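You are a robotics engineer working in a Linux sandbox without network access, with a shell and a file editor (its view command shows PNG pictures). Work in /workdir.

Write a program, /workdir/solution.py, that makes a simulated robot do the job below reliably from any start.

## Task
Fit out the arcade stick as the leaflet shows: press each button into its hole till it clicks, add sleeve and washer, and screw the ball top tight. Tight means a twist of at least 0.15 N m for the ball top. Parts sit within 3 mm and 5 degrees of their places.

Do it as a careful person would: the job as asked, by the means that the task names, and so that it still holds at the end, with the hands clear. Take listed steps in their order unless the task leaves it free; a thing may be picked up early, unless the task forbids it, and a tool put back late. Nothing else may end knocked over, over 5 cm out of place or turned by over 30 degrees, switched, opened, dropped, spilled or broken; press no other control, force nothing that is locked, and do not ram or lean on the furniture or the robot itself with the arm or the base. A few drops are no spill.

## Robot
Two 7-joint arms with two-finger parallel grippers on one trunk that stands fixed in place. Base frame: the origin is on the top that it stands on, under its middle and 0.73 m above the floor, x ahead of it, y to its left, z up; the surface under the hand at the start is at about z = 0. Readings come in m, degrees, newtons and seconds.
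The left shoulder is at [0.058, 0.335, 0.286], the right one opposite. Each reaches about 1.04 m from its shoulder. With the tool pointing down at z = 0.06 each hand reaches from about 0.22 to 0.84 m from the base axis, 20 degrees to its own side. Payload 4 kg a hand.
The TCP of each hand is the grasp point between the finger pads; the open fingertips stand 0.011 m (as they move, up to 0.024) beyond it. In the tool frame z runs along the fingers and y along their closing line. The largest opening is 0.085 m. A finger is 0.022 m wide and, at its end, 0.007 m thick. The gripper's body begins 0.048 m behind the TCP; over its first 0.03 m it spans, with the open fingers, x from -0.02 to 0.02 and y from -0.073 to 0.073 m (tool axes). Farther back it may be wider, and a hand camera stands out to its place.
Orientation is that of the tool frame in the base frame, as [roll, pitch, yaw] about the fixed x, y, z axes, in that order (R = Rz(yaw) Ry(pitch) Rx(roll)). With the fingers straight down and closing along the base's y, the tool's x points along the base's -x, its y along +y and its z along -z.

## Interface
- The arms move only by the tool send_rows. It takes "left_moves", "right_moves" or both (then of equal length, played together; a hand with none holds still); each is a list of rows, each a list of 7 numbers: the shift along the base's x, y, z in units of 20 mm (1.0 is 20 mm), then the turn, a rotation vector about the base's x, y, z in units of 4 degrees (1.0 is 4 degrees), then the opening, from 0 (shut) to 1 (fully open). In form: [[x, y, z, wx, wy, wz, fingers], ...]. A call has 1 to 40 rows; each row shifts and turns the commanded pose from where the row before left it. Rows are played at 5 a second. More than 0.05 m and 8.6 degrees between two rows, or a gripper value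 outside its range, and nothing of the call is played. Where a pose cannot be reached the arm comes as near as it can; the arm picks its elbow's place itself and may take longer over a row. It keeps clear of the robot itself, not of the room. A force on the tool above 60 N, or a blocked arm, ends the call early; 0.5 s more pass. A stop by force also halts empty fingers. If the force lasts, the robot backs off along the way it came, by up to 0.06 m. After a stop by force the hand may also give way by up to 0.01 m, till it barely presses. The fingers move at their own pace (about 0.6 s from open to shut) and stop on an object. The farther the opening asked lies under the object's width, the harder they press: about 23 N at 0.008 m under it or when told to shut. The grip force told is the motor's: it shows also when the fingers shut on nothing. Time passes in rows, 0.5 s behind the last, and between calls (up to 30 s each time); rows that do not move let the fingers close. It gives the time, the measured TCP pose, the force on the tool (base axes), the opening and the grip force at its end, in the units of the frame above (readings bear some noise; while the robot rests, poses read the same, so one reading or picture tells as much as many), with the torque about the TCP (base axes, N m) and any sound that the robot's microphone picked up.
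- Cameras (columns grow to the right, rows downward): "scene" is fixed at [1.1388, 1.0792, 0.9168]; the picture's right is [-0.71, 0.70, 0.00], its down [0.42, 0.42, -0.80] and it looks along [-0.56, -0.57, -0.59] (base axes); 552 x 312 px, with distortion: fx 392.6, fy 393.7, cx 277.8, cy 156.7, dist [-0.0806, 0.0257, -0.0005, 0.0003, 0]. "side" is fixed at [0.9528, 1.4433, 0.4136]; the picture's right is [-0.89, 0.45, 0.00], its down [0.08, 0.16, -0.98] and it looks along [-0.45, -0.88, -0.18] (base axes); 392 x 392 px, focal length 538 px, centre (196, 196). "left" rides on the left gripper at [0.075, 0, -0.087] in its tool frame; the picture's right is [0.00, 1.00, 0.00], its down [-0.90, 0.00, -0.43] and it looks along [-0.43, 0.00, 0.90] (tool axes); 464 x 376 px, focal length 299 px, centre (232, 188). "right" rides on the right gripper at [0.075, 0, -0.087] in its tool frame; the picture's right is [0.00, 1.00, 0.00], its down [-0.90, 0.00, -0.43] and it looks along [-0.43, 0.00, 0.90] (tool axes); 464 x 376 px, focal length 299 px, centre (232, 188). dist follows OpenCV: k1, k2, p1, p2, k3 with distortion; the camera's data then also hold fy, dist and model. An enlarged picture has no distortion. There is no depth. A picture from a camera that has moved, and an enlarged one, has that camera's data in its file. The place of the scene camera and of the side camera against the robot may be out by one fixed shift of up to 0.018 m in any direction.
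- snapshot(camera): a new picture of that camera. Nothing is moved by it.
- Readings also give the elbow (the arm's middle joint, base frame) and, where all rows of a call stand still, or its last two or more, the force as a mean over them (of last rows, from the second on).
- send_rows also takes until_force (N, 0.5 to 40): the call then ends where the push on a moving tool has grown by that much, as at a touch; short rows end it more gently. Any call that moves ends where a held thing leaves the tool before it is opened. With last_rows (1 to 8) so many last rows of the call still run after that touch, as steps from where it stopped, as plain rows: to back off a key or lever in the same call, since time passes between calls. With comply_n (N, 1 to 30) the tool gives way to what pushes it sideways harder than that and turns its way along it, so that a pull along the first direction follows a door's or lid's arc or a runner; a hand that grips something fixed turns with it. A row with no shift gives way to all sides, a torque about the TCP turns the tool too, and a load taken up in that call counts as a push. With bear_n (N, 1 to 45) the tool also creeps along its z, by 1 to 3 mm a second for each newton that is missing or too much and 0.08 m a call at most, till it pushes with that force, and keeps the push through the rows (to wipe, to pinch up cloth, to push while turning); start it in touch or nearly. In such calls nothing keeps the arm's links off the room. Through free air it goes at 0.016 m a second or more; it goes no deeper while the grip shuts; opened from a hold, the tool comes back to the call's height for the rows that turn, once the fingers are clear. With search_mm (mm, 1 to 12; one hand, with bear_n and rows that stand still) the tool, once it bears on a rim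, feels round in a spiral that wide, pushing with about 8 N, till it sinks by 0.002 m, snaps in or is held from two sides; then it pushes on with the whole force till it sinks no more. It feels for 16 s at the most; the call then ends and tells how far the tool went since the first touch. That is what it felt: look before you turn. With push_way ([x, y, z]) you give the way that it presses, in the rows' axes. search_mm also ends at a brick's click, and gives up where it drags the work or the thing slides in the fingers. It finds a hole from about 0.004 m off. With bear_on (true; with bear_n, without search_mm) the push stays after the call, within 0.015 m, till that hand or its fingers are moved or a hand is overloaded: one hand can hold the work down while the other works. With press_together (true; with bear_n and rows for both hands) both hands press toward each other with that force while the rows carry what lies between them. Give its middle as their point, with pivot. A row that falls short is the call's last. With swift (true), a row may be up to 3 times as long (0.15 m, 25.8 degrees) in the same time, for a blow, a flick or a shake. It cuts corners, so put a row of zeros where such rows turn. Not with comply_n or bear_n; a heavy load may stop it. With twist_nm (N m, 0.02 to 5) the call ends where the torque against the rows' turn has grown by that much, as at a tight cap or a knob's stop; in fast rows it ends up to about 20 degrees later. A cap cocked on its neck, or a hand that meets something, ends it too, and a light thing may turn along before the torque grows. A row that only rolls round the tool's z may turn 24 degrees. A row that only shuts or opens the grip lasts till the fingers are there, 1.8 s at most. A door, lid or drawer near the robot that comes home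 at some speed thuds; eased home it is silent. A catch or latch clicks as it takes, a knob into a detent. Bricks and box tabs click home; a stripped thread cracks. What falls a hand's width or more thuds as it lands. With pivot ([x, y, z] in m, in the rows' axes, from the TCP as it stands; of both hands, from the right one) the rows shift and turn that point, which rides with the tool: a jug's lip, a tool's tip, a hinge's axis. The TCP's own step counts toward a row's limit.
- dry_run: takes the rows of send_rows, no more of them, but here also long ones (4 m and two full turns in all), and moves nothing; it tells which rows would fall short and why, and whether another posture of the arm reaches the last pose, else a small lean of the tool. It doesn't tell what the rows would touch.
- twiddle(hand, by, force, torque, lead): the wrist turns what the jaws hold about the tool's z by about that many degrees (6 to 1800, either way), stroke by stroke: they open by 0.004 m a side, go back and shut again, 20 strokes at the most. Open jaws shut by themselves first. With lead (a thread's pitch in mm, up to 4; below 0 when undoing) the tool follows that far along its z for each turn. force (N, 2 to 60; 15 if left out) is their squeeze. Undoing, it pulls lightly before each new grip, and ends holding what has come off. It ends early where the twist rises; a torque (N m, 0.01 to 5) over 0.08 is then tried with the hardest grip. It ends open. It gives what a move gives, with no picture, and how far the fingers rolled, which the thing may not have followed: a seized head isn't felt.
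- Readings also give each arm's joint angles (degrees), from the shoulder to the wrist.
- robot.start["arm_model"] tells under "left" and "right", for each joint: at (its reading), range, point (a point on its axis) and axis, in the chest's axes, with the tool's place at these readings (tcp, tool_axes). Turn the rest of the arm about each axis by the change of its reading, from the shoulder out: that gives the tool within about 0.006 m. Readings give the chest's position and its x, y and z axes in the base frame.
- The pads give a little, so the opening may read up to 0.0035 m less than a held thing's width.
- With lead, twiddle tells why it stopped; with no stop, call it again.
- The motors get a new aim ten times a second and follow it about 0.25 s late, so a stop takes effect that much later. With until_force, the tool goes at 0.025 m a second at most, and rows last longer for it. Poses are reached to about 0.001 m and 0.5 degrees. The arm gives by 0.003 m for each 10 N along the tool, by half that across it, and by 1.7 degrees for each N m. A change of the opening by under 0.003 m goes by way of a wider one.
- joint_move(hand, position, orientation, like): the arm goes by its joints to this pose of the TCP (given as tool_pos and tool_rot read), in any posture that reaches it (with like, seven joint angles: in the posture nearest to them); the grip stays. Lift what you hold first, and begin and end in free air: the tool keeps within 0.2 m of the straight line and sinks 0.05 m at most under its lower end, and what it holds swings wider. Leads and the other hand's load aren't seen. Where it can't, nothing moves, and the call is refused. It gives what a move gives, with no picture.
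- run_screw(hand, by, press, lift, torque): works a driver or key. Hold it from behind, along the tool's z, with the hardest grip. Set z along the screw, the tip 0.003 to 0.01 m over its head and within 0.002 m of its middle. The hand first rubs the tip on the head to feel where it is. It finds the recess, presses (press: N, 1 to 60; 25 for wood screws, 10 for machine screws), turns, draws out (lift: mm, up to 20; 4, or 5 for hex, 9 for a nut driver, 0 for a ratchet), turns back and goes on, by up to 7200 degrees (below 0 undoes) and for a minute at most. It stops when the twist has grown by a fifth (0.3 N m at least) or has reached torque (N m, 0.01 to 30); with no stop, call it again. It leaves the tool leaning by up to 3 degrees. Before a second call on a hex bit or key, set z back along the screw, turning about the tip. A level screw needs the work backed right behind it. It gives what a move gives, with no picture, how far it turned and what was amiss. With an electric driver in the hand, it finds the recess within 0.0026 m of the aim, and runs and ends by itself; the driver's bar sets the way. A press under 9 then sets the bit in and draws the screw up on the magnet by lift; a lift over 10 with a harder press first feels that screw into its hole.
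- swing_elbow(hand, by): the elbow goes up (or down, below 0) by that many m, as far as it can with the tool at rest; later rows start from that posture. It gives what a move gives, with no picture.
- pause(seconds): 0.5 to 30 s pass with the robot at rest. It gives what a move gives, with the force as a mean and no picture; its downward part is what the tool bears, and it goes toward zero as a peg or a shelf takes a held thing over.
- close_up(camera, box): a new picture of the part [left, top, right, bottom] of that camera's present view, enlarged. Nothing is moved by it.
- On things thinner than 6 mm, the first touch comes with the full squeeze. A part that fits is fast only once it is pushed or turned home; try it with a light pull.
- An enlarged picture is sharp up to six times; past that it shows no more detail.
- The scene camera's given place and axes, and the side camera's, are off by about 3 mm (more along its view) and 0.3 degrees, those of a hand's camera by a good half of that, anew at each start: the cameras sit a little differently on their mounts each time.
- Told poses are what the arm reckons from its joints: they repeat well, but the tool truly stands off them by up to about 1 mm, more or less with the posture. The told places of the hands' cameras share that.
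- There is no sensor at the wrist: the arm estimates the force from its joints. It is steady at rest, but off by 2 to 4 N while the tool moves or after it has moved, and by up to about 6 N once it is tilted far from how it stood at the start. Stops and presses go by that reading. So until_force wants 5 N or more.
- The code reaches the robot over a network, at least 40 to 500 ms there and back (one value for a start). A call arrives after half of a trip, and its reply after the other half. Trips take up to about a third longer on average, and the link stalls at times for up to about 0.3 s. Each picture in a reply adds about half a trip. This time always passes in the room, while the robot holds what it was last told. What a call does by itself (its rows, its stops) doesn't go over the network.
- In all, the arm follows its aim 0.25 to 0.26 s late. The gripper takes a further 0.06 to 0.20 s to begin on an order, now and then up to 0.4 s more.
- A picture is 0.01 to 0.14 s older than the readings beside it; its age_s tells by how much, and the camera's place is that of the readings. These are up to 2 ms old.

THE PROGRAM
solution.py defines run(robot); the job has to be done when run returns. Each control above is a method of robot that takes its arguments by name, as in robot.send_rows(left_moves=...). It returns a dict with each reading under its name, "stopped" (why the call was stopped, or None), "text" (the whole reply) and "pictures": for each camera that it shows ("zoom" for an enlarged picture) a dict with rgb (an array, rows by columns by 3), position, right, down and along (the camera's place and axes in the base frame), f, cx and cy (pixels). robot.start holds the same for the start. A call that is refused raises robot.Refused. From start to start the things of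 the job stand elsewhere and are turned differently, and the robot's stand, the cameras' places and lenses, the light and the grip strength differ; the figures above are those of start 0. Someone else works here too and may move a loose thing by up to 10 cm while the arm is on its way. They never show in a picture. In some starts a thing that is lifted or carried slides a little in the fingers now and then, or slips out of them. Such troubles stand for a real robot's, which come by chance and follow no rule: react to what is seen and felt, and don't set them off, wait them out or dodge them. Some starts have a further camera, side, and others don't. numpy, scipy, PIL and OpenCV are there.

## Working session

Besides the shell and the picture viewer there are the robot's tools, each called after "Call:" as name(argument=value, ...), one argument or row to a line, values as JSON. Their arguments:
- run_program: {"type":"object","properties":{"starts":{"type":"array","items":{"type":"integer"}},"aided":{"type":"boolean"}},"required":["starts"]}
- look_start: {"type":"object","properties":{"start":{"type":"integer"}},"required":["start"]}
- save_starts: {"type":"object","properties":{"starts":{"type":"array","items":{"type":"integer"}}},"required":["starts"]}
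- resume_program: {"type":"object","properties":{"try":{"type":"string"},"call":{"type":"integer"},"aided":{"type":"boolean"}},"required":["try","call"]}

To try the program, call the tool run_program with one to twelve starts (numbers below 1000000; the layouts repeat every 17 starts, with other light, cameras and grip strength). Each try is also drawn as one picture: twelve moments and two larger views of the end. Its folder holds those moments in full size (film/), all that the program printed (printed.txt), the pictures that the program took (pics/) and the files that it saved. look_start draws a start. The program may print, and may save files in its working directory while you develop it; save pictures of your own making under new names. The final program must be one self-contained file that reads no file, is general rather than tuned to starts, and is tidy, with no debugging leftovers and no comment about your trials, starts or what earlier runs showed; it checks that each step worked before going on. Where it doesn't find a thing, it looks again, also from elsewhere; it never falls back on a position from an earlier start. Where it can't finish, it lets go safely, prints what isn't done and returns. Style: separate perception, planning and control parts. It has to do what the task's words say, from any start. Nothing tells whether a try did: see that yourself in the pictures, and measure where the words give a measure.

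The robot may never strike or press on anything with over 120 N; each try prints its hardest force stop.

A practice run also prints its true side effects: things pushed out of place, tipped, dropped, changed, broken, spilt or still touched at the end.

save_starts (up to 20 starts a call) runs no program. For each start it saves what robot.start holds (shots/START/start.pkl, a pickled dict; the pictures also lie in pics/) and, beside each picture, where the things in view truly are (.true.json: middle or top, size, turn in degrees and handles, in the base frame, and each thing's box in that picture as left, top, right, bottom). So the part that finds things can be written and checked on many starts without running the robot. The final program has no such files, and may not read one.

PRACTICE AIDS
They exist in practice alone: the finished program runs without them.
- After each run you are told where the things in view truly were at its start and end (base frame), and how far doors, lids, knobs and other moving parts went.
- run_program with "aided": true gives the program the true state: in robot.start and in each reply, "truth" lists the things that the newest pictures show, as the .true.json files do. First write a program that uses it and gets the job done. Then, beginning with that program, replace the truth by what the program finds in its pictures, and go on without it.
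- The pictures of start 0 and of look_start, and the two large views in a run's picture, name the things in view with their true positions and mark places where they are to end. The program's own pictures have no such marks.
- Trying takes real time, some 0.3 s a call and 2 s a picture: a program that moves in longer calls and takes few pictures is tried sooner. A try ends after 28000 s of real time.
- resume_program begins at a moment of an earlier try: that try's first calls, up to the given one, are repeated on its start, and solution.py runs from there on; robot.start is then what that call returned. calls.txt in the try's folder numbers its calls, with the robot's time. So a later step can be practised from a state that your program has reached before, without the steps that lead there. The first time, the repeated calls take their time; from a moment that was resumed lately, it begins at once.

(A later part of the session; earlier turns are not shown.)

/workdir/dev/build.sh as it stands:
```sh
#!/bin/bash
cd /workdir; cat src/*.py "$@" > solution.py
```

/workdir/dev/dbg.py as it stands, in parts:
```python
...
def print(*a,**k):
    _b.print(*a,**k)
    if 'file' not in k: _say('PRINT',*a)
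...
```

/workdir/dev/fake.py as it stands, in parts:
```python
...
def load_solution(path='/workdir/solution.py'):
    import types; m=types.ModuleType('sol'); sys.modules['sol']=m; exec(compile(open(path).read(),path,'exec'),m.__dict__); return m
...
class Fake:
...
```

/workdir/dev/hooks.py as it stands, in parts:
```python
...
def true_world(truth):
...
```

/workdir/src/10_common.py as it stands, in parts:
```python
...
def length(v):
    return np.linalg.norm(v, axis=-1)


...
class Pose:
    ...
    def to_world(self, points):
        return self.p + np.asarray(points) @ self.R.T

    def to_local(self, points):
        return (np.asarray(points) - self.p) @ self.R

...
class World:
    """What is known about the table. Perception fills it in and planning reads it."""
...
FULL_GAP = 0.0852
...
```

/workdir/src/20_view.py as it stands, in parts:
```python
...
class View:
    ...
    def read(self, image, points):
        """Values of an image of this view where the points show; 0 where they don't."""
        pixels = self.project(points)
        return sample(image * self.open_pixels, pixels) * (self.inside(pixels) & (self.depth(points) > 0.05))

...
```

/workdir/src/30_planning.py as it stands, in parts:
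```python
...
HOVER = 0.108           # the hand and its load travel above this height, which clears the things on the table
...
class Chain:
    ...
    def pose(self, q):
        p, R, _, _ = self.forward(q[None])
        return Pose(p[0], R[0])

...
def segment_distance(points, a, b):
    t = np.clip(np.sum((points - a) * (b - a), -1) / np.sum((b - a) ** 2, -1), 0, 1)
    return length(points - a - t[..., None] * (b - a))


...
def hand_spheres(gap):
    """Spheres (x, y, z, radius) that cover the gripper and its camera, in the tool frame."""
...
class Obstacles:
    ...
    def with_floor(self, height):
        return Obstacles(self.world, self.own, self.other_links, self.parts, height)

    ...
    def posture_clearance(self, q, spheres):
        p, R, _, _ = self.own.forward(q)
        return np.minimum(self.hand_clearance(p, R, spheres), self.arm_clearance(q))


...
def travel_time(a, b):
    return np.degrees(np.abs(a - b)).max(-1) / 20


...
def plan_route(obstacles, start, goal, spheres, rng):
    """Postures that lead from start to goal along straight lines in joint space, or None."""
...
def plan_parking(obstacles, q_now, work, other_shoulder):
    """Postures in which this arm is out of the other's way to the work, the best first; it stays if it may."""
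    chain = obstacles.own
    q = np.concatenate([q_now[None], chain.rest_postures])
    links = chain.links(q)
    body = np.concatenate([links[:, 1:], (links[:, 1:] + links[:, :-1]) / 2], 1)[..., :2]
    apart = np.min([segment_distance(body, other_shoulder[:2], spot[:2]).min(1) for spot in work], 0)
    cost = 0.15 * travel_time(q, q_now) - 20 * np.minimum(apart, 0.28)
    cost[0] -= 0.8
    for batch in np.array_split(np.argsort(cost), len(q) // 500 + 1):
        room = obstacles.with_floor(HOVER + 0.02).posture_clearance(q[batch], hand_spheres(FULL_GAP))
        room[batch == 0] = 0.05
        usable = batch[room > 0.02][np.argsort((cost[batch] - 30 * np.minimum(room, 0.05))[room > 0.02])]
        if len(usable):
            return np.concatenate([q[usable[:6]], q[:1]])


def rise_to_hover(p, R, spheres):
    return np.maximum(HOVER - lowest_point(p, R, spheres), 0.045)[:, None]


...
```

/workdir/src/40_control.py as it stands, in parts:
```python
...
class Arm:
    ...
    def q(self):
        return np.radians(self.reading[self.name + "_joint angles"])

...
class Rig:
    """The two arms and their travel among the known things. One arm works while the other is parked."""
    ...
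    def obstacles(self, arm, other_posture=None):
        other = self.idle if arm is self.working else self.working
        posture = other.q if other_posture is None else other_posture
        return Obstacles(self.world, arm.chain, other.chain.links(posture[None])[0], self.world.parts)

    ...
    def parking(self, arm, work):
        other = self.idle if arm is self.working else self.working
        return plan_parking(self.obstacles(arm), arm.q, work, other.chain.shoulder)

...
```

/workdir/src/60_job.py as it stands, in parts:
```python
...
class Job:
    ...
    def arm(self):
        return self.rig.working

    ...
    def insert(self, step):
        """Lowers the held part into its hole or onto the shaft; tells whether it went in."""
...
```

```bash
cd /workdir && cat > tmp/park.py <<'E'
import sys; sys.path.insert(0,'/workdir/dev')
from fake import *
np.set_printoptions(precision=2,suppress=True,linewidth=200)
S=load_solution()
for n in map(int,sys.argv[1:]):
    F=Fake(S,n); w=S.true_world(F.start['truth']); w2=S.World(leaflet=w.leaflet); rig=S.Rig(F,w2); arm=rig.idle
    work=[w.leaflet.to_world([u,v,0]) for u,v in S.NEAR_AIMS]
    def apart(q):
        links=arm.chain.links(q); body=np.concatenate([links[:,1:],(links[:,1:]+links[:,:-1])/2],1)[...,:2]
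        return np.min([S.segment_distance(body,rig.working.chain.shoulder[:2],s[:2]).min(1) for s in work],0)
    L=lambda p:w.leaflet.to_local(p)
    t=time.time(); P=rig.parking(arm,work); t1=time.time()-t
    r=S.plan_route(rig.obstacles(arm).with_floor(S.HOVER-0.02),arm.q,P[0],arm.spheres,rig.rng) if np.abs(P[0]-arm.q).max()>0.01 else []
    print(n,'Lsh',L(rig.working.chain.shoulder)[:2],'Rsh',L(arm.chain.shoulder)[:2],'hand',L(arm.pose.p),'apart',apart(arm.q[None]),'->',L(arm.chain.pose(P[0]).p),apart(P[:1]),'tt %.1f'%S.travel_time(P[0],arm.q),'route',r if r is None else len(r),'%.1f %.1f'%(t1,time.time()-t))
E
export OMP_NUM_THREADS=1 OPENBLAS_NUM_THREADS=1; dev/build.sh dev/hooks.py; timeout 300 python3 tmp/park.py $(seq 0 16)
```

```text
0 Lsh [ 0.2402 -0.4861] Rsh [ 0.7145 -0.0119] hand [0.4449 0.1481 0.244 ] apart [0.2972] -> [0.4449 0.1482 0.2442] [0.2972] tt 0.0 route 0 0.5 0.5
1 Lsh [ 0.0347 -0.4811] Rsh [ 0.7055 -0.4811] hand [ 0.2832 -0.0892  0.2989] apart [0.0225] -> [ 0.7055 -0.2111  0.34  ] [0.3136] tt 2.6 route 2 0.5 0.6
2 Lsh [ 0.2408 -0.4856] Rsh [ 0.7149 -0.0111] hand [ 0.2278 -0.0542  0.2866] apart [0.0387] -> [0.5157 0.0063 0.19  ] [0.2362] tt 3.2 route 2 0.6 0.7
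3 Lsh [ 0.2401 -0.4859] Rsh [ 0.7144 -0.0116] hand [0.4451 0.1479 0.2439] apart [0.2974] -> [0.4449 0.1484 0.2442] [0.2974] tt 0.0 route 0 0.5 0.5
4 Lsh [ 0.191  -0.5356] Rsh [ 0.665 -0.061] hand [ 0.2471 -0.0377  0.2434] apart [0.0262] -> [ 0.8582 -0.0092  0.34  ] [0.289] tt 8.2 route None 0.5 0.8
5 Lsh [ 0.2401 -0.5354] Rsh [ 0.7143 -0.0611] hand [0.4927 0.1606 0.244 ] apart [0.328] -> [0.493  0.1606 0.2434] [0.328] tt 0.0 route 0 0.5 0.5
6 Lsh [-0.1653 -0.4811] Rsh [ 0.5055 -0.4811] hand [ 0.2714 -0.0928  0.2804] apart [0.0146] -> [ 0.6787 -0.5811  0.34  ] [0.3107] tt 3.6 route 2 0.5 0.5
7 Lsh [ 0.1905 -0.5356] Rsh [ 0.6647 -0.0613] hand [0.3949 0.0989 0.2441] apart [0.0949] -> [ 0.8579 -0.0095  0.34  ] [0.4063] tt 5.8 route 5 0.5 1.4
8 Lsh [ 0.2402 -0.5355] Rsh [ 0.7144 -0.0612] hand [0.4927 0.1606 0.2442] apart [0.3275] -> [0.4926 0.1603 0.2439] [0.3275] tt 0.0 route 0 0.5 0.5
9 Lsh [ 0.1906 -0.5356] Rsh [ 0.6648 -0.0613] hand [0.3948 0.0989 0.2441] apart [0.095] -> [ 0.858  -0.0095  0.34  ] [0.4064] tt 5.8 route 5 0.5 1.3
10 Lsh [ 0.0846 -0.4311] Rsh [ 0.7553 -0.4311] hand [ 0.3604 -0.1194  0.2431] apart [0.0332] -> [ 0.6869 -0.2431  0.34  ] [0.3056] tt 2.2 route 1 0.5 0.5
11 Lsh [-0.2653 -0.4808] Rsh [ 0.4053 -0.4808] hand [ 0.4014 -0.1101  0.2993] apart [0.0715] -> [ 0.7084 -0.3058  0.34  ] [0.2862] tt 2.7 route 1 0.5 0.5
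12 Lsh [-0.1655 -0.4809] Rsh [ 0.5052 -0.481 ] hand [ 0.3727 -0.0365  0.279 ] apart [0.0539] -> [ 0.625  -0.1521  0.34  ] [0.282] tt 3.0 route 2 0.4 0.5
13 Lsh [ 0.1908 -0.5352] Rsh [ 0.665 -0.061] hand [0.3948 0.0988 0.2442] apart [0.1293] -> [ 0.8582 -0.0092  0.34  ] [0.4065] tt 6.1 route 3 0.5 0.9
14 Lsh [ 0.1905 -0.5353] Rsh [ 0.6648 -0.061 ] hand [0.3948 0.0989 0.2444] apart [0.1292] -> [ 0.858  -0.0093  0.34  ] [0.4063] tt 6.1 route 3 0.5 1.0
15 Lsh [ 0.1905 -0.5354] Rsh [ 0.6647 -0.0611] hand [0.3951 0.0989 0.244 ] apart [0.0821] -> [ 0.8579 -0.0094  0.34  ] [0.4062] tt 5.7 route None 0.5 1.3
16 Lsh [ 0.2401 -0.5356] Rsh [ 0.7145 -0.0613] hand [0.4931 0.1607 0.2443] apart [0.3275] -> [0.4932 0.1599 0.2438] [0.3275] tt 0.0 route 0 0.5 0.5
```

```bash
cd /workdir && cat > tmp/park2.py <<'E'
import sys; sys.path.insert(0,'/workdir/dev')
from fake import *
np.set_printoptions(precision=2,suppress=True,linewidth=200)
S=load_solution()
for n in map(int,sys.argv[1:]):
    F=Fake(S,n); w=S.true_world(F.start['truth']); w2=S.World(leaflet=w.leaflet); rig=S.Rig(F,w2); arm=rig.idle
    L=lambda p:w.leaflet.to_local(p)
    print(n,'now',L(arm.chain.links(arm.q[None])[0]).round(2).tolist(),np.degrees(arm.q).round())
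    q=arm.chain.rest_postures; ob=rig.obstacles(arm).with_floor(S.HOVER+0.02)
    room=ob.posture_clearance(q,S.hand_spheres(S.FULL_GAP)); print(len(q),(room>0.02).sum(),(room>0.01).sum(),'now room',ob.posture_clearance(arm.q[None],S.hand_spheres(S.FULL_GAP)))
    tt=S.travel_time(q,arm.q)
    for k in [k for k in np.argsort(tt) if room[k]>0.012][:14]:
        l=L(arm.chain.links(q[k][None])[0]); print('  tt %.1f room %.3f'%(tt[k],room[k]),'elbow',l[1],'wrist',l[2],'tcp',l[4],'cam',l[5])
E
export OMP_NUM_THREADS=1 OPENBLAS_NUM_THREADS=1; timeout 300 python3 tmp/park2.py 4 7 2
```

```text
4 now [[0.66, -0.07, 0.29], [0.46, -0.27, 0.59], [0.25, -0.04, 0.55], [0.25, -0.04, 0.35], [0.25, -0.04, 0.24], [0.3, -0.09, 0.36]] [-92. -42. -94.  96. 137. -83.   4.]
20171 1080 1422 now room [0.0294]
  tt 1.2 room 0.040 elbow [ 0.4074 -0.3314  0.4901] wrist [ 0.3162 -0.0305  0.4995] tcp [ 0.3164 -0.0305  0.19  ] cam [ 0.3103 -0.1002  0.31  ]
  tt 1.3 room 0.076 elbow [ 0.6168 -0.186   0.6867] wrist [ 0.3269 -0.1517  0.5695] tcp [ 0.327  -0.1516  0.26  ] cam [ 0.3946 -0.1335  0.38  ]
  tt 1.4 room 0.064 elbow [ 0.6378 -0.1741  0.6918] wrist [ 0.3269 -0.1517  0.6495] tcp [ 0.327  -0.1516  0.34  ] cam [ 0.3946 -0.1335  0.46  ]
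  tt 1.4 room 0.012 elbow [ 0.4276 -0.3211  0.5244] wrist [ 0.3162 -0.0305  0.5695] tcp [ 0.3164 -0.0305  0.26  ] cam [ 0.3103 -0.1002  0.38  ]
  tt 1.5 room 0.039 elbow [ 0.3609 -0.2555  0.5109] wrist [0.4202 0.0532 0.4995] tcp [0.4203 0.0531 0.19  ] cam [ 0.3908 -0.0103  0.31  ]
  tt 1.5 room 0.014 elbow [ 0.4457 -0.3478  0.5109] wrist [ 0.3959 -0.0375  0.4995] tcp [ 0.3961 -0.0375  0.19  ] cam [ 0.39   -0.1072  0.31  ]
  tt 1.5 room 0.027 elbow [ 0.6074 -0.1724  0.6893] wrist [ 0.396  -0.0376  0.4995] tcp [ 0.3961 -0.0375  0.19  ] cam [ 0.4658 -0.0436  0.31  ]
  tt 1.5 room 0.039 elbow [ 0.4327 -0.2484  0.588 ] wrist [0.4201 0.0531 0.4995] tcp [0.4203 0.0531 0.19  ] cam [ 0.3908 -0.0103  0.31  ]
  tt 1.5 room 0.018 elbow [ 0.511  -0.3165  0.588 ] wrist [ 0.3959 -0.0375  0.4995] tcp [ 0.3961 -0.0375  0.19  ] cam [ 0.39   -0.1072  0.31  ]
  tt 1.6 room 0.052 elbow [ 0.5821 -0.1977  0.6775] wrist [ 0.3269 -0.1517  0.4995] tcp [ 0.327  -0.1516  0.19  ] cam [ 0.3946 -0.1335  0.31  ]
  tt 1.6 room 0.026 elbow [ 0.5399 -0.1624  0.6771] wrist [ 0.3163 -0.0306  0.4995] tcp [ 0.3164 -0.0305  0.19  ] cam [ 0.3861 -0.0366  0.31  ]
  tt 1.6 room 0.064 elbow [ 0.6256 -0.2492  0.6626] wrist [ 0.3269 -0.1517  0.6495] tcp [ 0.327  -0.1516  0.34  ] cam [ 0.3946 -0.1335  0.46  ]
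  tt 1.7 room 0.050 elbow [ 0.3545 -0.3277  0.4041] wrist [ 0.3162 -0.0305  0.4995] tcp [ 0.3164 -0.0305  0.19  ] cam [ 0.3103 -0.1002  0.31  ]
  tt 1.7 room 0.075 elbow [ 0.6075 -0.2682  0.6505] wrist [ 0.3269 -0.1517  0.5695] tcp [ 0.327  -0.1516  0.26  ] cam [ 0.3946 -0.1335  0.38  ]
7 now [[0.66, -0.07, 0.29], [0.4, -0.21, 0.58], [0.4, 0.1, 0.55], [0.39, 0.1, 0.35], [0.39, 0.1, 0.24], [0.44, 0.05, 0.36]] [-107.  -44.  -73.  112.  -42.   85. -136.]
20178 1091 1435 now room [-0.0064]
  tt 1.0 room 0.052 elbow [ 0.4598 -0.3012  0.5705] wrist [ 0.3162 -0.0307  0.4995] tcp [ 0.316  -0.0308  0.19  ] cam [ 0.3857 -0.0369  0.31  ]
  tt 1.0 room 0.039 elbow [ 0.4327 -0.2486  0.5882] wrist [0.4201 0.0528 0.4995] tcp [0.42   0.0528 0.19  ] cam [0.4834 0.0232 0.31  ]
  tt 1.0 room 0.012 elbow [ 0.4275 -0.3213  0.5247] wrist [ 0.3162 -0.0308  0.5695] tcp [ 0.316  -0.0308  0.26  ] cam [ 0.3857 -0.0369  0.38  ]
  tt 1.1 room 0.012 elbow [ 0.4877 -0.293   0.5945] wrist [ 0.3162 -0.0307  0.5695] tcp [ 0.316  -0.0308  0.26  ] cam [ 0.3857 -0.0369  0.38  ]
  tt 1.1 room 0.031 elbow [ 0.4796 -0.2735  0.6034] wrist [0.4836 0.0232 0.4995] tcp [0.4834 0.0232 0.19  ] cam [ 0.5468 -0.0063  0.31  ]
  tt 1.2 room 0.023 elbow [ 0.507  -0.209   0.6503] wrist [0.4201 0.0528 0.4995] tcp [0.42   0.0528 0.19  ] cam [0.4834 0.0232 0.31  ]
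  tt 1.2 room 0.024 elbow [ 0.4896 -0.2748  0.608 ] wrist [0.4662 0.0313 0.5404] tcp [0.3475 0.0866 0.26  ] cam [0.4509 0.0384 0.3392]
  tt 1.2 room 0.040 elbow [ 0.4072 -0.3315  0.4903] wrist [ 0.3162 -0.0308  0.4995] tcp [ 0.316  -0.0308  0.19  ] cam [ 0.3857 -0.0369  0.31  ]
  tt 1.4 room 0.012 elbow [ 0.3885 -0.2588  0.5416] wrist [0.4201 0.0528 0.5695] tcp [0.42   0.0528 0.26  ] cam [0.4834 0.0232 0.38  ]
  tt 1.4 room 0.052 elbow [ 0.5057 -0.2418  0.635 ] wrist [ 0.3162 -0.0307  0.4995] tcp [ 0.316  -0.0308  0.19  ] cam [ 0.3857 -0.0369  0.31  ]
  tt 1.4 room 0.018 elbow [ 0.5109 -0.3165  0.5883] wrist [ 0.3959 -0.0377  0.4995] tcp [ 0.3957 -0.0377  0.19  ] cam [ 0.4654 -0.0438  0.31  ]
  tt 1.5 room 0.030 elbow [ 0.5653 -0.2352  0.6588] wrist [0.4836 0.0232 0.4995] tcp [0.4834 0.0232 0.19  ] cam [ 0.5468 -0.0063  0.31  ]
  tt 1.6 room 0.027 elbow [ 0.6071 -0.1722  0.6895] wrist [ 0.3958 -0.0377  0.4995] tcp [ 0.3957 -0.0377  0.19  ] cam [ 0.4654 -0.0438  0.31  ]
  tt 1.6 room 0.012 elbow [ 0.4273 -0.2859  0.5575] wrist [0.4836 0.0232 0.5695] tcp [0.4834 0.0232 0.26  ] cam [ 0.5468 -0.0063  0.38  ]
2 now [[0.71, -0.02, 0.29], [0.51, -0.2, 0.6], [0.23, -0.05, 0.6], [0.23, -0.05, 0.4], [0.23, -0.05, 0.29], [0.28, -0.1, 0.41]] [ -96.  -40. -107.   76.  142.  -90.  -16.]
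20180 512 761 now room [-0.0113]
  tt 1.7 room 0.014 elbow [ 0.6425 -0.2666  0.6164] wrist [ 0.3768 -0.1018  0.6495] tcp [ 0.3768 -0.1017  0.34  ] cam [ 0.395  -0.1693  0.46  ]
  tt 1.8 room 0.039 elbow [ 0.6573 -0.2184  0.6506] wrist [ 0.3768 -0.1019  0.5695] tcp [ 0.3768 -0.1017  0.26  ] cam [ 0.395  -0.1693  0.38  ]
  tt 1.8 room 0.014 elbow [ 0.6875 -0.1243  0.6918] wrist [ 0.3768 -0.1019  0.6495] tcp [ 0.3768 -0.1017  0.34  ] cam [ 0.4445 -0.0836  0.46  ]
  tt 1.8 room 0.051 elbow [ 0.5097 -0.2512  0.5703] wrist [0.3661 0.0193 0.4995] tcp [0.3662 0.0194 0.19  ] cam [ 0.3601 -0.0504  0.31  ]
  tt 1.8 room 0.032 elbow [ 0.5556 -0.192   0.6348] wrist [0.3661 0.0193 0.4995] tcp [0.3662 0.0194 0.19  ] cam [ 0.3601 -0.0504  0.31  ]
  tt 1.8 room 0.040 elbow [ 0.4572 -0.2814  0.4902] wrist [0.3661 0.0193 0.4995] tcp [0.3662 0.0194 0.19  ] cam [ 0.3601 -0.0504  0.31  ]
  tt 1.8 room 0.051 elbow [ 0.6273 -0.2347  0.6352] wrist [ 0.3768 -0.1019  0.4995] tcp [ 0.3768 -0.1017  0.19  ] cam [ 0.395  -0.1693  0.31  ]
  tt 1.9 room 0.029 elbow [ 0.6665 -0.1361  0.6867] wrist [ 0.3768 -0.1019  0.5695] tcp [ 0.3768 -0.1017  0.26  ] cam [ 0.4445 -0.0836  0.38  ]
  tt 2.0 room 0.014 elbow [ 0.6754 -0.1993  0.6627] wrist [ 0.3768 -0.1019  0.6495] tcp [ 0.3768 -0.1017  0.34  ] cam [ 0.395  -0.1693  0.46  ]
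  tt 2.0 room 0.012 elbow [ 0.4775 -0.2712  0.5245] wrist [0.3661 0.0193 0.5695] tcp [0.3662 0.0194 0.26  ] cam [ 0.3601 -0.0504  0.38  ]
  tt 2.1 room 0.042 elbow [ 0.6318 -0.1478  0.6776] wrist [ 0.3768 -0.1019  0.4995] tcp [ 0.3768 -0.1017  0.19  ] cam [ 0.4445 -0.0836  0.31  ]
  tt 2.2 room 0.024 elbow [ 0.689  -0.2866  0.6067] wrist [ 0.454  -0.0811  0.5695] tcp [ 0.4541 -0.081   0.26  ] cam [ 0.4722 -0.1486  0.38  ]
  tt 2.3 room 0.041 elbow [ 0.4043 -0.2778  0.4042] wrist [0.3661 0.0194 0.4995] tcp [0.3662 0.0194 0.19  ] cam [ 0.3601 -0.0504  0.31  ]
  tt 2.4 room 0.042 elbow [ 0.6318 -0.1478  0.6776] wrist [ 0.3768 -0.1019  0.4995] tcp [ 0.3768 -0.1017  0.19  ] cam [ 0.395  -0.1693  0.31  ]
```

```bash
cd /workdir && python3 - <<'E'
p='src/30_planning.py'; s=open(p).read()
a=s.index("    cost = 0.15 * travel_time(q, q_now) - 20"); b=s.index("def rise_to_hover")
s=s[:a]+'''    cost = 0.3 * travel_time(q, q_now) + 3 * length(links[:, 4] - links[0, 4]) - 25 * np.minimum(apart, 0.24)
    near = np.argsort(cost)[:2500]
    room = obstacles.with_floor(HOVER + 0.02).posture_clearance(q[near], hand_spheres(FULL_GAP))
    room[near == 0] = 0.07
    order = np.argsort(cost[near] - 20 * np.minimum(room, 0.07))
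    return np.concatenate([q[near[order[room[order] > 0.02][:6]]], q[:1]])


'''+s[b:]
open(p,'w').write(s)
E
export OMP_NUM_THREADS=1 OPENBLAS_NUM_THREADS=1; dev/build.sh dev/hooks.py; timeout 300 python3 tmp/park.py $(seq 0 16) | cut -d' ' -f1,8- | sed 's/.*hand/hand/'
```

```text
hand [0.4449 0.1481 0.244 ] apart [0.2972] -> [0.4449 0.1482 0.2442] [0.2972] tt 0.0 route 0 0.6 0.6
hand [ 0.2832 -0.0892  0.2989] apart [0.0225] -> [ 0.6131 -0.2274  0.34  ] [0.243] tt 2.6 route 2 0.6 0.6
hand [ 0.2278 -0.0542  0.2866] apart [0.0387] -> [0.5157 0.0063 0.19  ] [0.2362] tt 3.2 route 2 0.6 0.7
hand [0.4451 0.1479 0.2439] apart [0.2974] -> [0.4449 0.1484 0.2442] [0.2974] tt 0.0 route 0 0.6 0.6
hand [ 0.2471 -0.0377  0.2434] apart [0.0262] -> [0.4203 0.0531 0.26  ] [0.2132] tt 2.9 route 2 0.6 0.6
hand [0.4927 0.1606 0.244 ] apart [0.328] -> [0.493  0.1606 0.2434] [0.328] tt 0.0 route 0 0.6 0.6
hand [ 0.2714 -0.0928  0.2804] apart [0.0146] -> [ 0.5978 -0.2274  0.34  ] [0.2235] tt 2.5 route 1 0.6 0.6
hand [0.3949 0.0989 0.2441] apart [0.0949] -> [0.42   0.0528 0.26  ] [0.2128] tt 1.8 route 1 0.5 0.6
hand [0.4927 0.1606 0.2442] apart [0.3275] -> [0.4926 0.1603 0.2439] [0.3275] tt 0.0 route 0 0.5 0.5
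hand [0.3948 0.0989 0.2441] apart [0.095] -> [0.4201 0.0528 0.26  ] [0.2128] tt 1.8 route 1 0.5 0.5
hand [ 0.3604 -0.1194  0.2431] apart [0.0332] -> [ 0.5818 -0.2242  0.34  ] [0.2655] tt 2.8 route 1 0.6 0.6
hand [ 0.4014 -0.1101  0.2993] apart [0.0715] -> [ 0.6303 -0.2127  0.34  ] [0.2651] tt 1.7 route 1 0.6 0.6
hand [ 0.3727 -0.0365  0.279 ] apart [0.0539] -> [ 0.5976 -0.2272  0.34  ] [0.2527] tt 3.5 route 2 0.6 0.7
hand [0.3948 0.0988 0.2442] apart [0.1293] -> [0.4203 0.0531 0.26  ] [0.2132] tt 2.0 route 1 0.6 0.6
hand [0.3948 0.0989 0.2444] apart [0.1292] -> [0.4201 0.0531 0.26  ] [0.2131] tt 2.0 route 1 0.6 0.6
hand [0.3951 0.0989 0.244 ] apart [0.0821] -> [0.42  0.053 0.26 ] [0.2129] tt 1.9 route 1 0.6 0.6
hand [0.4931 0.1607 0.2443] apart [0.3275] -> [0.4932 0.1599 0.2438] [0.3275] tt 0.0 route 0 0.6 0.6
```

```bash
cd /workdir && export OMP_NUM_THREADS=1 OPENBLAS_NUM_THREADS=1; seq 0 16 | xargs -P2 -I{} sh -c 'timeout 150 python3 dev/kin.py {} > tmp/kin{}.txt 2>&1 || echo TIMEOUT >> tmp/kin{}.txt'; for i in $(seq 0 16); do uniq -c tmp/kin$i.txt | cut -c1-330; done
```

```text
      1 The arcade stick is fitted out.
      1 L 0 sim 581 calls 314 cpu 28 l:start0/18 l:red0/0 l:yellow0/0 l:green85/57 down0 l:green0/0 l:blue0/10 l:white0/0 l:blue0/0 l:red0/19 l:yellow0/0 l:sleeve0/0 l:washer0/0 l:ball0/0
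      1 The arcade stick is fitted out.
      1 L 1 sim 586 calls 308 cpu 23 l:start0/0 l:red0/0 l:yellow0/0 l:green0/0 l:blue0/0 l:white0/0 l:blue0/9 l:red17/28 l:yellow0/0 l:sleeve90/44 l:washer0/0 l:ball0/0
      1 The arcade stick is fitted out.
      1 L 2 sim 528 calls 294 cpu 24 l:start0/0 l:red0/0 l:yellow0/0 l:green0/9 l:blue0/0 l:white0/0 l:blue0/0 l:red0/0 l:yellow15/18 l:sleeve0/18 l:washer0/0 l:ball0/0
      1 The arcade stick is fitted out.
      1 L 3 sim 636 calls 326 cpu 42 l:start0/0 l:red0/19 l:yellow0/0 l:green0/19 l:blue0/0 l:white0/0 l:blue0/0 r:red85/44 down0 r:red0/10 r:yellow0/10 r:sleeve0/45 l:washer0/0 l:ball0/0
      1 The arcade stick is fitted out.
      1 L 4 sim 610 calls 332 cpu 34 l:start85/72 down85 l:start85/57 down0 l:start0/0 l:red0/0 l:yellow0/0 l:green18/0 l:blue0/0 l:white0/0 l:blue0/0 l:red0/0 l:yellow0/29 l:sleeve0/0 l:washer0/0 l:ball0/0
      1 TIMEOUT
      1 The arcade stick is fitted out.
      1 L 6 sim 636 calls 336 cpu 34 l:start0/0 l:red0/0 l:yellow0/0 l:green0/0 l:blue0/0 l:white0/0 l:blue85/86 down86 l:blue86/56 down0 l:blue0/0 l:red0/0 l:yellow0/0 l:sleeve0/0 l:washer0/0 l:ball0/0
      1 The arcade stick is fitted out.
      1 L 7 sim 607 calls 329 cpu 33 l:start0/0 l:red0/0 l:yellow0/0 l:green0/0 l:blue0/18 l:white0/0 l:blue0/0 l:red0/0 l:yellow0/0 l:sleeve0/0 l:washer0/0 l:ball93/56 down90 l:ball90/44 down0 l:ball0/0
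      1 The arcade stick is fitted out.
      1 L 8 sim 533 calls 293 cpu 24 l:start0/0 l:red0/0 l:yellow0/9 l:green0/0 l:blue0/19 l:white0/0 l:blue0/0 l:red0/0 l:yellow0/0 l:sleeve0/18 l:washer0/0 l:ball0/0
      1 The arcade stick is fitted out.
      1 L 9 sim 523 calls 292 cpu 22 l:start0/0 l:red0/18 l:yellow0/0 l:green0/0 l:blue0/0 l:white14/9 l:blue0/0 l:red0/0 l:yellow0/10 l:sleeve0/0 l:washer0/0 l:ball0/0
      1 The arcade stick is fitted out.
      1 L 10 sim 637 calls 346 cpu 36 l:start0/29 l:red0/10 l:yellow0/19 l:green0/0 l:blue0/0 l:white0/10 l:blue0/0 l:red85/45 down0 l:red0/0 l:yellow0/0 l:sleeve0/45 l:washer0/0 l:ball0/10 down0 l:ball0/0
      1 The arcade stick is fitted out.
      1 L 11 sim 560 calls 294 cpu 24 l:start0/9 l:red0/0 l:yellow0/0 l:green0/0 l:blue0/0 l:white0/0 l:blue0/0 l:red0/0 l:yellow0/9 l:sleeve0/9 l:washer0/10 l:ball0/0
      1 The arcade stick is fitted out.
      1 L 12 sim 551 calls 298 cpu 25 l:start0/9 l:red0/0 l:yellow0/0 l:green0/0 l:blue0/0 l:white0/0 l:blue0/0 l:red0/0 l:yellow0/0 l:sleeve0/9 l:washer0/10 l:ball0/0
      1 The arcade stick is fitted out.
      1 L 13 sim 575 calls 320 cpu 29 l:start0/0 l:red0/0 l:yellow0/0 l:green0/0 l:blue0/0 l:white0/0 l:blue0/29 l:red0/10 l:yellow17/19 l:sleeve0/0 l:washer0/0 l:ball0/10 down0 l:ball0/0
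     14 Step 1 (start): no arm can get hold of the part; trying again.
      1 Not done: start, red, yellow, green, blue, white, blue, red, yellow, sleeve, washer, ball
      1 L 14 sim 40 calls 17 cpu 34 
      1 The arcade stick is fitted out.
      1 L 15 sim 604 calls 332 cpu 27 l:start0/9 l:red0/0 l:yellow0/0 l:green0/29 l:blue0/29 l:white0/10 l:blue0/0 l:red0/0 l:yellow0/0 l:sleeve0/0 l:washer0/0 l:ball0/10 down0 l:ball0/0
      1 The arcade stick is fitted out.
      1 L 16 sim 635 calls 336 cpu 34 l:start0/0 l:red0/0 l:yellow0/0 l:green0/0 l:blue0/0 l:white0/0 l:blue78/57 down0 l:blue0/0 l:red0/0 l:yellow0/19 l:sleeve0/0 l:washer0/0 l:ball0/9 down0 l:ball0/0
```

```bash
cd /workdir && dev/build.sh dev/hooks.py dev/dbg.py && python3 -c "
import ast;ast.parse(open('solution.py').read())" && python3 -c "
import sys; sys.path.insert(0,'dev')
from fake import *
S=load_solution(); print('ok')"
```

```text
ok
```

Call:
run_program(
  starts=[8],
  aided=true,
)

```text
start 8: the program ran to its end; ended at 938 s after 608 calls; force stops 0; side effects: none; picture: runs/010_start8/film.png
truly, at the start (base frame, m): arcade stick case middle [0.504, 0.362, 0.05], turned -117.0 degrees; shaft sleeve middle [0.226, 0.338, 0.016], turned 85.0 degrees; dust washer middle [0.457, 0.111, 0.016], turned -135.0 degrees; small start button middle [0.419, -0.094, 0.016], turned 40.0 degrees; red push button middle [0.249, 0.124, 0.022], turned -21.0 degrees; yellow push button middle [0.185, 0.156, 0.022], turned 174.0 degrees; green push button middle [0.361, 0.105, 0.022], turned -80.0 degrees; blue push button middle [0.192, 0.306, 0.016], turned -114.0 degrees; white push button middle [0.335, 0.233, 0.022], turned 154.0 degrees; blue push button middle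 [0.458, 0.03, 0.022], turned 80.0 degrees; red push button middle [0.38, 0.181, 0.022], turned -3.0 degrees; yellow push button middle [0.375, -0.023, 0.022], turned 3.0 degrees; ball top middle [0.193, 0.042, 0.023], turned -33.0 degrees; orange t-shirt middle [0.19, -0.143, 0.032], its own corners (two of the hem, then the upper outer ends) [[0.137, -0.202, 0.001], [0.182, -0.145, 0.001], [0.294, -0.178, 0.001], [0.097, -0.128, 0.001]], the middle of its top edge [0.265, -0.1, 0.005], 20% lying open; project mat middle [0.484, 0.251, 0.008], turned -135.0 degrees
truly, at the end (base frame, m): arcade stick case middle [0.504, 0.362, 0.05], turned -117.0 degrees; shaft sleeve middle [0.226, 0.338, 0.016], turned 85.0 degrees; dust washer middle [0.457, 0.111, 0.016], turned -135.0 degrees; small start button middle [0.581, 0.362, 0.051], turned 87.0 degrees; red push button middle [0.249, 0.124, 0.022], turned -21.0 degrees; yellow push button middle [0.513, 0.319, 0.051], turned -81.0 degrees; green push button middle [0.497, 0.287, 0.052], turned -26.0 degrees; blue push button middle [0.38, 0.182, 0.022], turned -41.0 degrees; white push button middle [0.335, 0.233, 0.022], turned 154.0 degrees; blue push button middle [0.458, 0.03, 0.022], turned 80.0 degrees; red push button middle [0.517, 0.358, 0.05], turned 50.0 degrees; yellow push button middle [0.375, -0.023, 0.022], turned 3.0 degrees; ball top middle [0.193, 0.042, 0.023], turned -33.0 degrees; orange t-shirt middle [0.19, -0.143, 0.032], its own corners (two of the hem, then the upper outer ends) [[0.137, -0.202, 0.001], [0.182, -0.145, 0.001], [0.294, -0.178, 0.001], [0.097, -0.128, 0.001]], the middle of its top edge [0.265, -0.1, 0.005], 20% lying open; project mat middle [0.484, 0.251, 0.008], turned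 -135.0 degrees
Step 5 (blue): the part could not be brought over its place; trying again.
Step 5 (blue): the part could not be brought over its place; trying again.
Step 5 (blue): the part could not be brought over its place; trying again.
Step 5 (blue): the part could not be brought over its place; trying again.
Step 5 (blue): the part could not be brought over its place; trying again.
Step 5 (blue): the part could not be brought over its place; trying again.
Step 5 (blue): the part could not be brought over its place; trying again.
Step 5 (blue): the part could not be brought over its place; trying again.
Step 5 (blue): the part could not be brought over its place; trying again.
Step 5 (blue): the part could not be brought over its place; trying again.
Step 5 (blue): the part could not be brought over its place; trying again.
Step 5 (blue): the part could not be brought over its place; trying again.
Step 5 (blue): the part could not be brought over its place; trying again.
Step 5 (blue): the part could not be brought over its place; trying again.
Not done: blue, white, blue, red, yellow, sleeve, washer, ball
calls 608 t 937.7 cpu 109
```

```bash
cd /workdir/runs/010_start8 && ls | head -5 && grep -v "^[0-9]* \(snapshot\|close_up\)" calls.log | cut -c1-250 | sed -n 1,110p
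```

```text
calls.log
calls.txt
film
film.png
log.pkl
   # >> locate_case
1 joint_move l t 5.2 [0.589, 0.3074, 0.2889] [-179.9, -25.8, 60.1] F [0.0, 0.0, 0.5] gap 0.0851 q [16, 26, 0, 82, 27, 68, -86]  
2 send_rows l t 6.4 [0.589, 0.3073, 0.2891] [180.0, -25.8, 60.2] F [0.0, 0.1, 0.7] gap 0.0851 q [16, 26, 0, 82, 27, 68, -86]  
   # case [505.3 364.2  64.2] [   0.75   -1.88 -116.76] moved [ 0.5 -1.5  6.2] share 0.52
   # >> calibrate
4 joint_move l t 9.3 [0.5047, 0.3649, 0.2164] [179.8, -13.9, 80.0] F [1.5, 0.2, 0.6] gap 0.0851 q [5, 22, 0, 98, 16, 59, -93]  
5 send_rows l t 10.6 [0.5052, 0.3646, 0.2164] [179.9, -14.0, 79.8] F [0.9, 0.4, 0.6] gap 0.0851 q [5, 23, 0, 98, 16, 60, -93]  
7 joint_move l t 15.2 [0.4433, 0.3647, 0.2034] [-180.0, 10.1, 179.9] F [0.9, -0.2, 0.0] gap 0.0851 q [43, 17, 62, 118, -24, 47, -148]  
8 send_rows l t 16.5 [0.4433, 0.3647, 0.2033] [-180.0, 10.1, 179.8] F [1.0, -0.5, 0.2] gap 0.0851 q [43, 17, 62, 118, -24, 47, -148]  
10 joint_move l t 22.6 [0.6813, 0.4163, 0.4605] [-120.2, 16.2, -83.9] F [1.0, 1.2, -0.8] gap 0.0851 q [115, -22, 98, 101, -98, -38, -144]  
11 joint_move l t 25.8 [0.5167, 0.3026, 0.2028] [-179.8, 10.0, -79.9] F [0.9, 1.3, -0.7] gap 0.0851 q [150, -42, 115, 92, -134, -80, -144]  
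12 send_rows l t 27.1 [0.5169, 0.3028, 0.2029] [-179.8, 9.9, -79.8] F [1.0, 0.9, -0.8] gap 0.0851 q [150, -42, 115, 92, -134, -80, -144]  
   # case [503.1 363.3  58.5] [  -0.13   -1.65 -116.48] moved [-2.2 -0.9 -5.7] share 0.96 mount [-0.96  2.06  5.56] [0.01 0.12 0.11]
   # >> search
14 joint_move l t 30.5 [0.5888, 0.3632, 0.2896] [-180.0, -25.9, -60.2] F [-0.6, -0.5, -3.3] gap 0.0851 q [120, -50, 96, 83, -147, -70, -138]  
15 send_rows l t 31.8 [0.5888, 0.363, 0.2892] [-180.0, -25.8, -60.2] F [-0.8, -0.1, -2.9] gap 0.0851 q [120, -50, 96, 83, -147, -70, -138]  
   # identify white [570.  75.  20.] -> None 
   # identify white [649. 158.  20.] -> None 
   # identify white [750. 260.  20.] -> None 
   # identify sleeve [470.  45.  20.] -> None 
   # identify sleeve [470. 122.  20.] -> washer [455.4 109.6  13.1] ax [0.009 0.009 1.   ] tilt 0.7 sc 0.78 | err [-1.6 -1.4 -2.9] true tilt 0
   # identify sleeve [356. 230.  20.] -> None 
23 joint_move l t 40.5 [0.4477, 0.1752, 0.2888] [-179.9, -25.9, -100.2] F [-0.5, 0.6, -1.8] gap 0.0851 q [132, -46, 87, 98, -155, -71, -124]  
24 send_rows l t 41.8 [0.4482, 0.1757, 0.2887] [180.0, -26.0, -100.1] F [-0.8, 0.5, -1.6] gap 0.0851 q [132, -46, 87, 97, -155, -71, -124]  
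   # identify red [191.  42.  20.] -> ball [197.3  44.2  29.9] ax [-0. -0.  1.] tilt 0.0 sc 0.79 | err [4.3 2.2 7.4] true tilt 0
   # identify red [244. 122.  20.] -> red [248.7 125.   32.6] ax [-0.005  0.003  1.   ] tilt 0.3 sc 0.80 | err [-0.3  1.   0.8] true tilt 0
   # identify red [379. 176.  20.] -> red [380.  181.5  32.7] ax [-0.004  0.004  1.   ] tilt 0.4 sc 0.82 | err [0.  0.5 0.9] true tilt 0
   # identify yellow [373. -27.  20.] -> yellow [373.9 -23.   30. ] ax [-0.01  -0.009  1.   ] tilt 0.8 sc 0.59 | err [-1.   0.1 -1.8] true tilt 0
   # identify yellow [171. 154.  20.] -> yellow [184.8 156.7  33.3] ax [-0.003  0.002  1.   ] tilt 0.2 sc 0.70 | err [-0.2  0.7  1.5] true tilt 0
   # identify green [358. 103.  20.] -> green [360.8 105.9  32. ] ax [-0.005 -0.002  1.   ] tilt 0.3 sc 0.80 | err [-0.2  0.9  0.2] true tilt 0
   # identify blue [458.  27.  20.] -> blue [457.6  30.6  32.8] ax [ 0.001 -0.004  1.   ] tilt 0.2 sc 0.67 | err [-0.4  0.7  1. ] true tilt 0
   # identify white [338. 234.  20.] -> white [335.  233.6  33.1] ax [-0.005  0.005  1.   ] tilt 0.4 sc 0.84 | err [0.  0.5 1.3] true tilt 0
   # identify sleeve [214.  37.  20.] -> None 
   # identify sleeve [350. 220.  20.] -> None 
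   # identify sleeve [267. 114.  20.] -> None 
37 joint_move l t 57.1 [0.2949, 0.009, 0.2888] [-180.0, -26.0, -119.9] F [0.4, -0.6, -2.9] gap 0.0851 q [156, -44, 82, 106, -154, -64, -138]  
38 send_rows l t 58.4 [0.2953, 0.0094, 0.2888] [-179.8, -26.0, -119.9] F [0.0, 0.1, -2.8] gap 0.0851 q [156, -44, 82, 106, -154, -64, -138]  
   # identify start [420. -93.  20.] -> start [417.5 -92.3  26.6] ax [ 0.01  -0.003  1.   ] tilt 0.6 sc 0.61 | err [-1.6  1.7  0.8] true tilt 0
   # identify sleeve [388. 163.  20.] -> None 
   # identify sleeve [260. 107.  20.] -> None 
   # identify sleeve [ 71. -12.  20.] -> None 
44 joint_move l t 65.3 [0.1539, 0.1483, 0.2885] [-179.9, -26.0, -160.0] F [0.8, -0.9, -1.2] gap 0.0851 q [146, -51, 58, 121, -161, -79, -117]  
45 send_rows l t 66.6 [0.1541, 0.148, 0.2886] [180.0, -26.1, -159.9] F [0.8, -1.0, -1.1] gap 0.0851 q [146, -51, 59, 121, -161, -79, -117]  
   # identify sleeve [ 46. -66.  20.] -> None 
   # identify sleeve [ 165. -125.   20.] -> None 
   # identify sleeve [-49.  11.  20.] -> None 
50 joint_move l t 72.7 [0.3114, 0.3206, 0.2885] [-179.9, -26.3, -140.3] F [0.4, -2.3, -3.0] gap 0.0851 q [114, -56, 71, 106, -155, -96, -90]  
51 send_rows l t 74.0 [0.3112, 0.3203, 0.2884] [-180.0, -26.1, -139.8] F [0.8, -1.8, -2.0] gap 0.0851 q [114, -55, 71, 106, -155, -96, -90]  
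   # identify blue [187. 303.  20.] -> blue [192.3 306.3  26.6] ax [-0.005  0.002  1.   ] tilt 0.3 sc 0.82 | err [0.3 0.3 0.8] true tilt 0
   # identify sleeve [357. 231.  20.] -> None 
   # identify sleeve [324. 324.  20.] -> None 
   # identify sleeve [224. 339.  20.] -> sleeve [226.9 337.7  32.8] ax [0.004 0.    1.   ] tilt 0.3 sc 0.86 | err [ 0.8 -0.3  7.8] true tilt 0
   # >> attempt ('start', 1, 0.002)
   # >> approach  ('start', 1, 0.002)
   # plan_pick start [417.4 -92.3  26.6] ax [0. 0. 1.] tilt 0.0 sc 0.61 lean<= 30 -> ('cost 2.7 clear 5.8', 'lean', 0, 'low', np.False_) cpu 0.4
57 joint_move l t 82.9 [0.4024, 0.0277, 0.3181] [-171.3, 23.2, -145.3] F [0.6, 0.2, 0.6] gap 0.0851 q [60, 13, 4, 95, -156, -65, -98]  
58 joint_move l t 85.4 [0.4172, -0.092, 0.1318] [179.9, -0.1, -150.2] F [-0.2, 1.4, 0.3] gap 0.0851 q [35, 46, -28, 77, -158, -63, -96]  
59 send_rows l t 86.7 [0.4172, -0.0921, 0.1318] [179.9, -0.1, -150.2] F [-0.1, 1.8, 0.1] gap 0.0851 q [35, 45, -28, 77, -158, -63, -96]  
   # identify start [417. -92.  17.] -> start [418.  -92.9  26.2] ax [0.009 0.006 1.   ] tilt 0.6 sc 0.70 | err [-1.1  1.1  0.4] true tilt 0
   # identify white [417. -26.  20.] -> None 
   # identify sleeve [391. -34.  20.] -> None 
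   # plan_pick start [417.9 -92.9  26.2] ax [0. 0. 1.] tilt 0.0 sc 0.70 lean<= 30 -> ('cost 1.5 clear 5.8', 'lean', 0, 'low', np.False_) cpu 0.4
64 joint_move l t 92.0 [0.4177, -0.0931, 0.1319] [179.9, -0.1, -150.2] F [-0.5, 1.2, 0.0] gap 0.0851 q [35, 46, -28, 77, -158, -63, -96]  
65 send_rows l t 93.3 [0.4177, -0.0931, 0.1319] [179.9, -0.1, -150.2] F [-0.4, 1.0, 0.0] gap 0.0851 q [35, 46, -28, 77, -158, -63, -96]  
   # >> pick  
66 send_rows l t 95.1 [0.4177, -0.0931, 0.1319] [179.9, -0.1, -150.2] F [-0.3, 1.2, 0.0] gap 0.038 q [35, 46, -28, 77, -158, -63, -96]  
67 send_rows l t 99.4 [0.418, -0.0931, 0.0476] [179.9, -0.1, -149.7] F [-0.3, -1.0, 0.1] gap 0.038 q [36, 52, -26, 81, -154, -53, -99] {'until_force': 7.0} 
68 send_rows l t 101.1 [0.4181, -0.0926, 0.0446] [179.9, -0.1, -149.7] F [-0.5, -0.8, 0.1] gap 0.038 q [36, 52, -26, 81, -154, -52, -99] {'until_force': 6.0} 
69 send_rows l t 102.9 [0.4182, -0.0927, 0.0451] [179.9, -0.1, -149.7] F [0.2, -0.6, 0.3] gap 0.0271 q [36, 52, -26, 81, -154, -52, -99]  
70 send_rows l t 106.2 [0.4184, -0.0929, 0.1326] [179.9, -0.1, -150.2] F [-0.6, -0.1, -2.4] gap 0.0271 q [34, 46, -29, 77, -157, -63, -96]  
   # held start [ 0.   0.  19.3] ax [ 0.  0. -1.] tilt 180.0 sc 0.00 -> start [ 0.   0.9 19.7] ax [-0.01   0.002 -1.   ] tilt 179.4 sc 0.66 | err [-0.2  0.8  0.1] true tilt 0
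   # >> carry ('start', 1, 0.002)
72 send_rows l t 108.8 [0.4176, -0.0926, 0.1607] [179.9, -0.1, -150.2] F [0.0, 0.3, -1.9] gap 0.0271 q [34, 44, -30, 75, -158, -67, -95]  
73 joint_move l t 110.9 [0.5172, 0.0441, 0.1913] [179.0, -0.4, -135.0] F [-0.3, -0.6, -1.5] gap 0.0271 q [12, 43, -39, 74, -154, -73, -96]  
74 joint_move l t 113.9 [0.5811, 0.363, 0.1605] [-179.3, -0.5, -104.5] F [0.1, -2.0, -0.4] gap 0.0271 q [-32, 47, -54, 83, -141, -69, -102]  
75 send_rows l t 115.2 [0.5813, 0.3627, 0.1608] [-179.3, -0.4, -104.6] F [-0.1, -2.0, -0.1] gap 0.0271 q [-32, 47, -54, 83, -141, -69, -102]  
   # held start [ 0.   0.9 19.7] ax [-0.01   0.002 -1.   ] tilt 179.4 sc 0.66 -> start [-0.8  0.5 19.3] ax [-0.013  0.002 -1.   ] tilt 179.2 sc 0.64 | err [-0.7  1.1  0.7] true tilt 1
   # case [503.1 363.5  58.8] [  -0.17   -1.7  -116.47] moved [0.  0.2 0.3] share 0.95
   # >> insert ('start', 1, 0.002)
78 send_rows l t 118.6 [0.5808, 0.3627, 0.1091] [-179.3, -0.4, -104.6] F [1.0, 0.1, 0.1] gap 0.0271 q [-31, 51, -51, 86, -138, -62, -104]  
   # held start [-0.8  0.5 19.3] ax [-0.013  0.002 -1.   ] tilt 179.2 sc 0.64 -> start [-0.4  0.6 18.5] ax [-0.011  0.002 -1.   ] tilt 179.4 sc 0.65 | err [-0.5 -0.2  0.8] true tilt 1
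   # case [503.1 363.3  58.7] [  -0.13   -1.67 -116.5 ] moved [-0.  -0.1 -0.1] share 0.98
81 send_rows l t 121.2 [0.5813, 0.3628, 0.1064] [-179.3, -0.4, -104.6] F [0.6, -0.1, 0.1] gap 0.0271 q [-31, 51, -50, 86, -138, -62, -104]  
82 send_rows l t 124.2 [0.5811, 0.3625, 0.0858] [-178.6, -0.4, -104.6] F [1.4, 0.0, 0.7] gap 0.0271 q [-31, 52, -49, 88, -136, -59, -105] {'until_force': 6.0} 
   # inserted True height 7.7
   # >> leave_in_place ('start', 1, 0.002)
83 send_rows l t 125.9 [0.5811, 0.3625, 0.0859] [-178.6, -0.4, -104.6] F [1.5, 0.1, 0.6] gap 0.0323 q [-31, 52, -49, 88, -136, -59, -105]  
84 send_rows l t 128.2 [0.5803, 0.3641, 0.1311] [-178.6, -0.4, -104.6] F [0.3, -0.6, -2.4] gap 0.0323 q [-32, 48, -52, 86, -140, -64, -102]  
   # >> press ('start', 1, 0.002)
85 send_rows l t 130.2 [0.5803, 0.3641, 0.131] [-178.6, -0.4, -104.6] F [0.4, -0.4, -2.6] gap 0.0 q [-32, 49, -52, 86, -140, -64, -102]  
86 joint_move l t 131.4 [0.5808, 0.3634, 0.1417] [-179.0, -0.8, -105.1] F [-0.8, 0.2, -2.0] gap 0.0 q [-32, 48, -52, 84, -141, -66, -101]  
87 send_rows l t 132.7 [0.5808, 0.3634, 0.1414] [-179.0, -0.8, -105.1] F [-0.2, 0.1, -2.0] gap 0.0 q [-32, 48, -52, 84, -141, -66, -101]  
   # case [503.2 363.3  58.8] [  -0.08   -1.74 -116.49] moved [ 0.1 -0.   0.1] share 0.96
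   # place start [580.8 362.2  63.1] ax [-0.034  0.021  0.999] tilt 2.3 sc 0.63 offset [-0.1 -0.4  1.3] | err [0.2 1.  1.4] true tilt 2
90 send_rows l t 135.8 [0.5802, 0.3633, 0.0982] [-179.1, -1.5, -105.1] F [0.1, -1.0, 0.9] gap 0.0 q [-32, 52, -51, 87, -138, -61, -103]  
91 send_rows l t 138.7 [0.5807, 0.3629, 0.0897] [-179.0, -1.5, -105.1] F [0.1, -0.9, 1.6] gap 0.0 q [-32, 52, -50, 87, -138, -60, -103] {'until_force': 9} heard: snap / stopped in row 10 (left hand): TOUCH
92 send_rows l t 141.2 [0.58, 0.3636, 0.1417] [-179.3, -1.1, -105.1] F [0.0, -0.7, -2.1] gap 0.0 q [-32, 48, -52, 84, -141, -66, -101]  
   # >> attempt ('red', 2, 0.002)
   # >> approach  ('red', 2, 0.002)
   # plan_pick red [380.  181.5  32.7] ax [0. 0. 1.] tilt 0.0 sc 0.82 lean<= 30 -> ('cost 1.7 clear 5.7', 'lean', 0, 'low', np.False_) cpu 0.4
93 joint_move l t 144.1 [0.3796, 0.1816, 0.1319] [-180.0, 0.4, 179.9] F [1.8, 0.7, -2.0] gap 0.0 q [-22, 41, -71, 118, -132, -57, -74]  
94 send_rows l t 145.3 [0.3799, 0.1818, 0.1317] [180.0, 0.2, -179.9] F [1.5, 0.7, -1.5] gap 0.0 q [-22, 41, -71, 118, -132, -57, -74]  
95 send_rows l t 147.4 [0.38, 0.1818, 0.1317] [180.0, 0.2, -179.9] F [1.6, 0.6, -1.3] gap 0.0554 q [-22, 41, -71, 118, -132, -57, -74]  
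   # identify red [380. 181.  23.] -> red [380.2 181.9  32.1] ax [0.007 0.    1.   ] tilt 0.4 sc 0.73 | err [0.1 0.9 0.3] true tilt 0
   # identify white [386. 209.  20.] -> None 
   # plan_pick red [380.1 181.9  32.1] ax [0. 0. 1.] tilt 0.0 sc 0.73 lean<= 30 -> ('cost 1.3 clear 5.7', 'lean', 0, 'low', np.False_) cpu 0.4
99 joint_move l t 151.9 [0.38, 0.1819, 0.1312] [180.0, 0.2, -179.9] F [1.2, 0.7, -1.6] gap 0.0554 q [-21, 40, -69, 118, -134, -56, -73]  
100 send_rows l t 153.2 [0.38, 0.1818, 0.1313] [180.0, 0.2, -179.9] F [1.3, 0.7, -1.6] gap 0.0554 q [-21, 40, -69, 118, -134, -56, -73]  
   # >> pick  
101 send_rows l t 155.0 [0.3801, 0.1818, 0.1313] [180.0, 0.2, -179.9] F [1.3, 0.7, -1.9] gap 0.0436 q [-21, 40, -69, 118, -134, -56, -73]  
```

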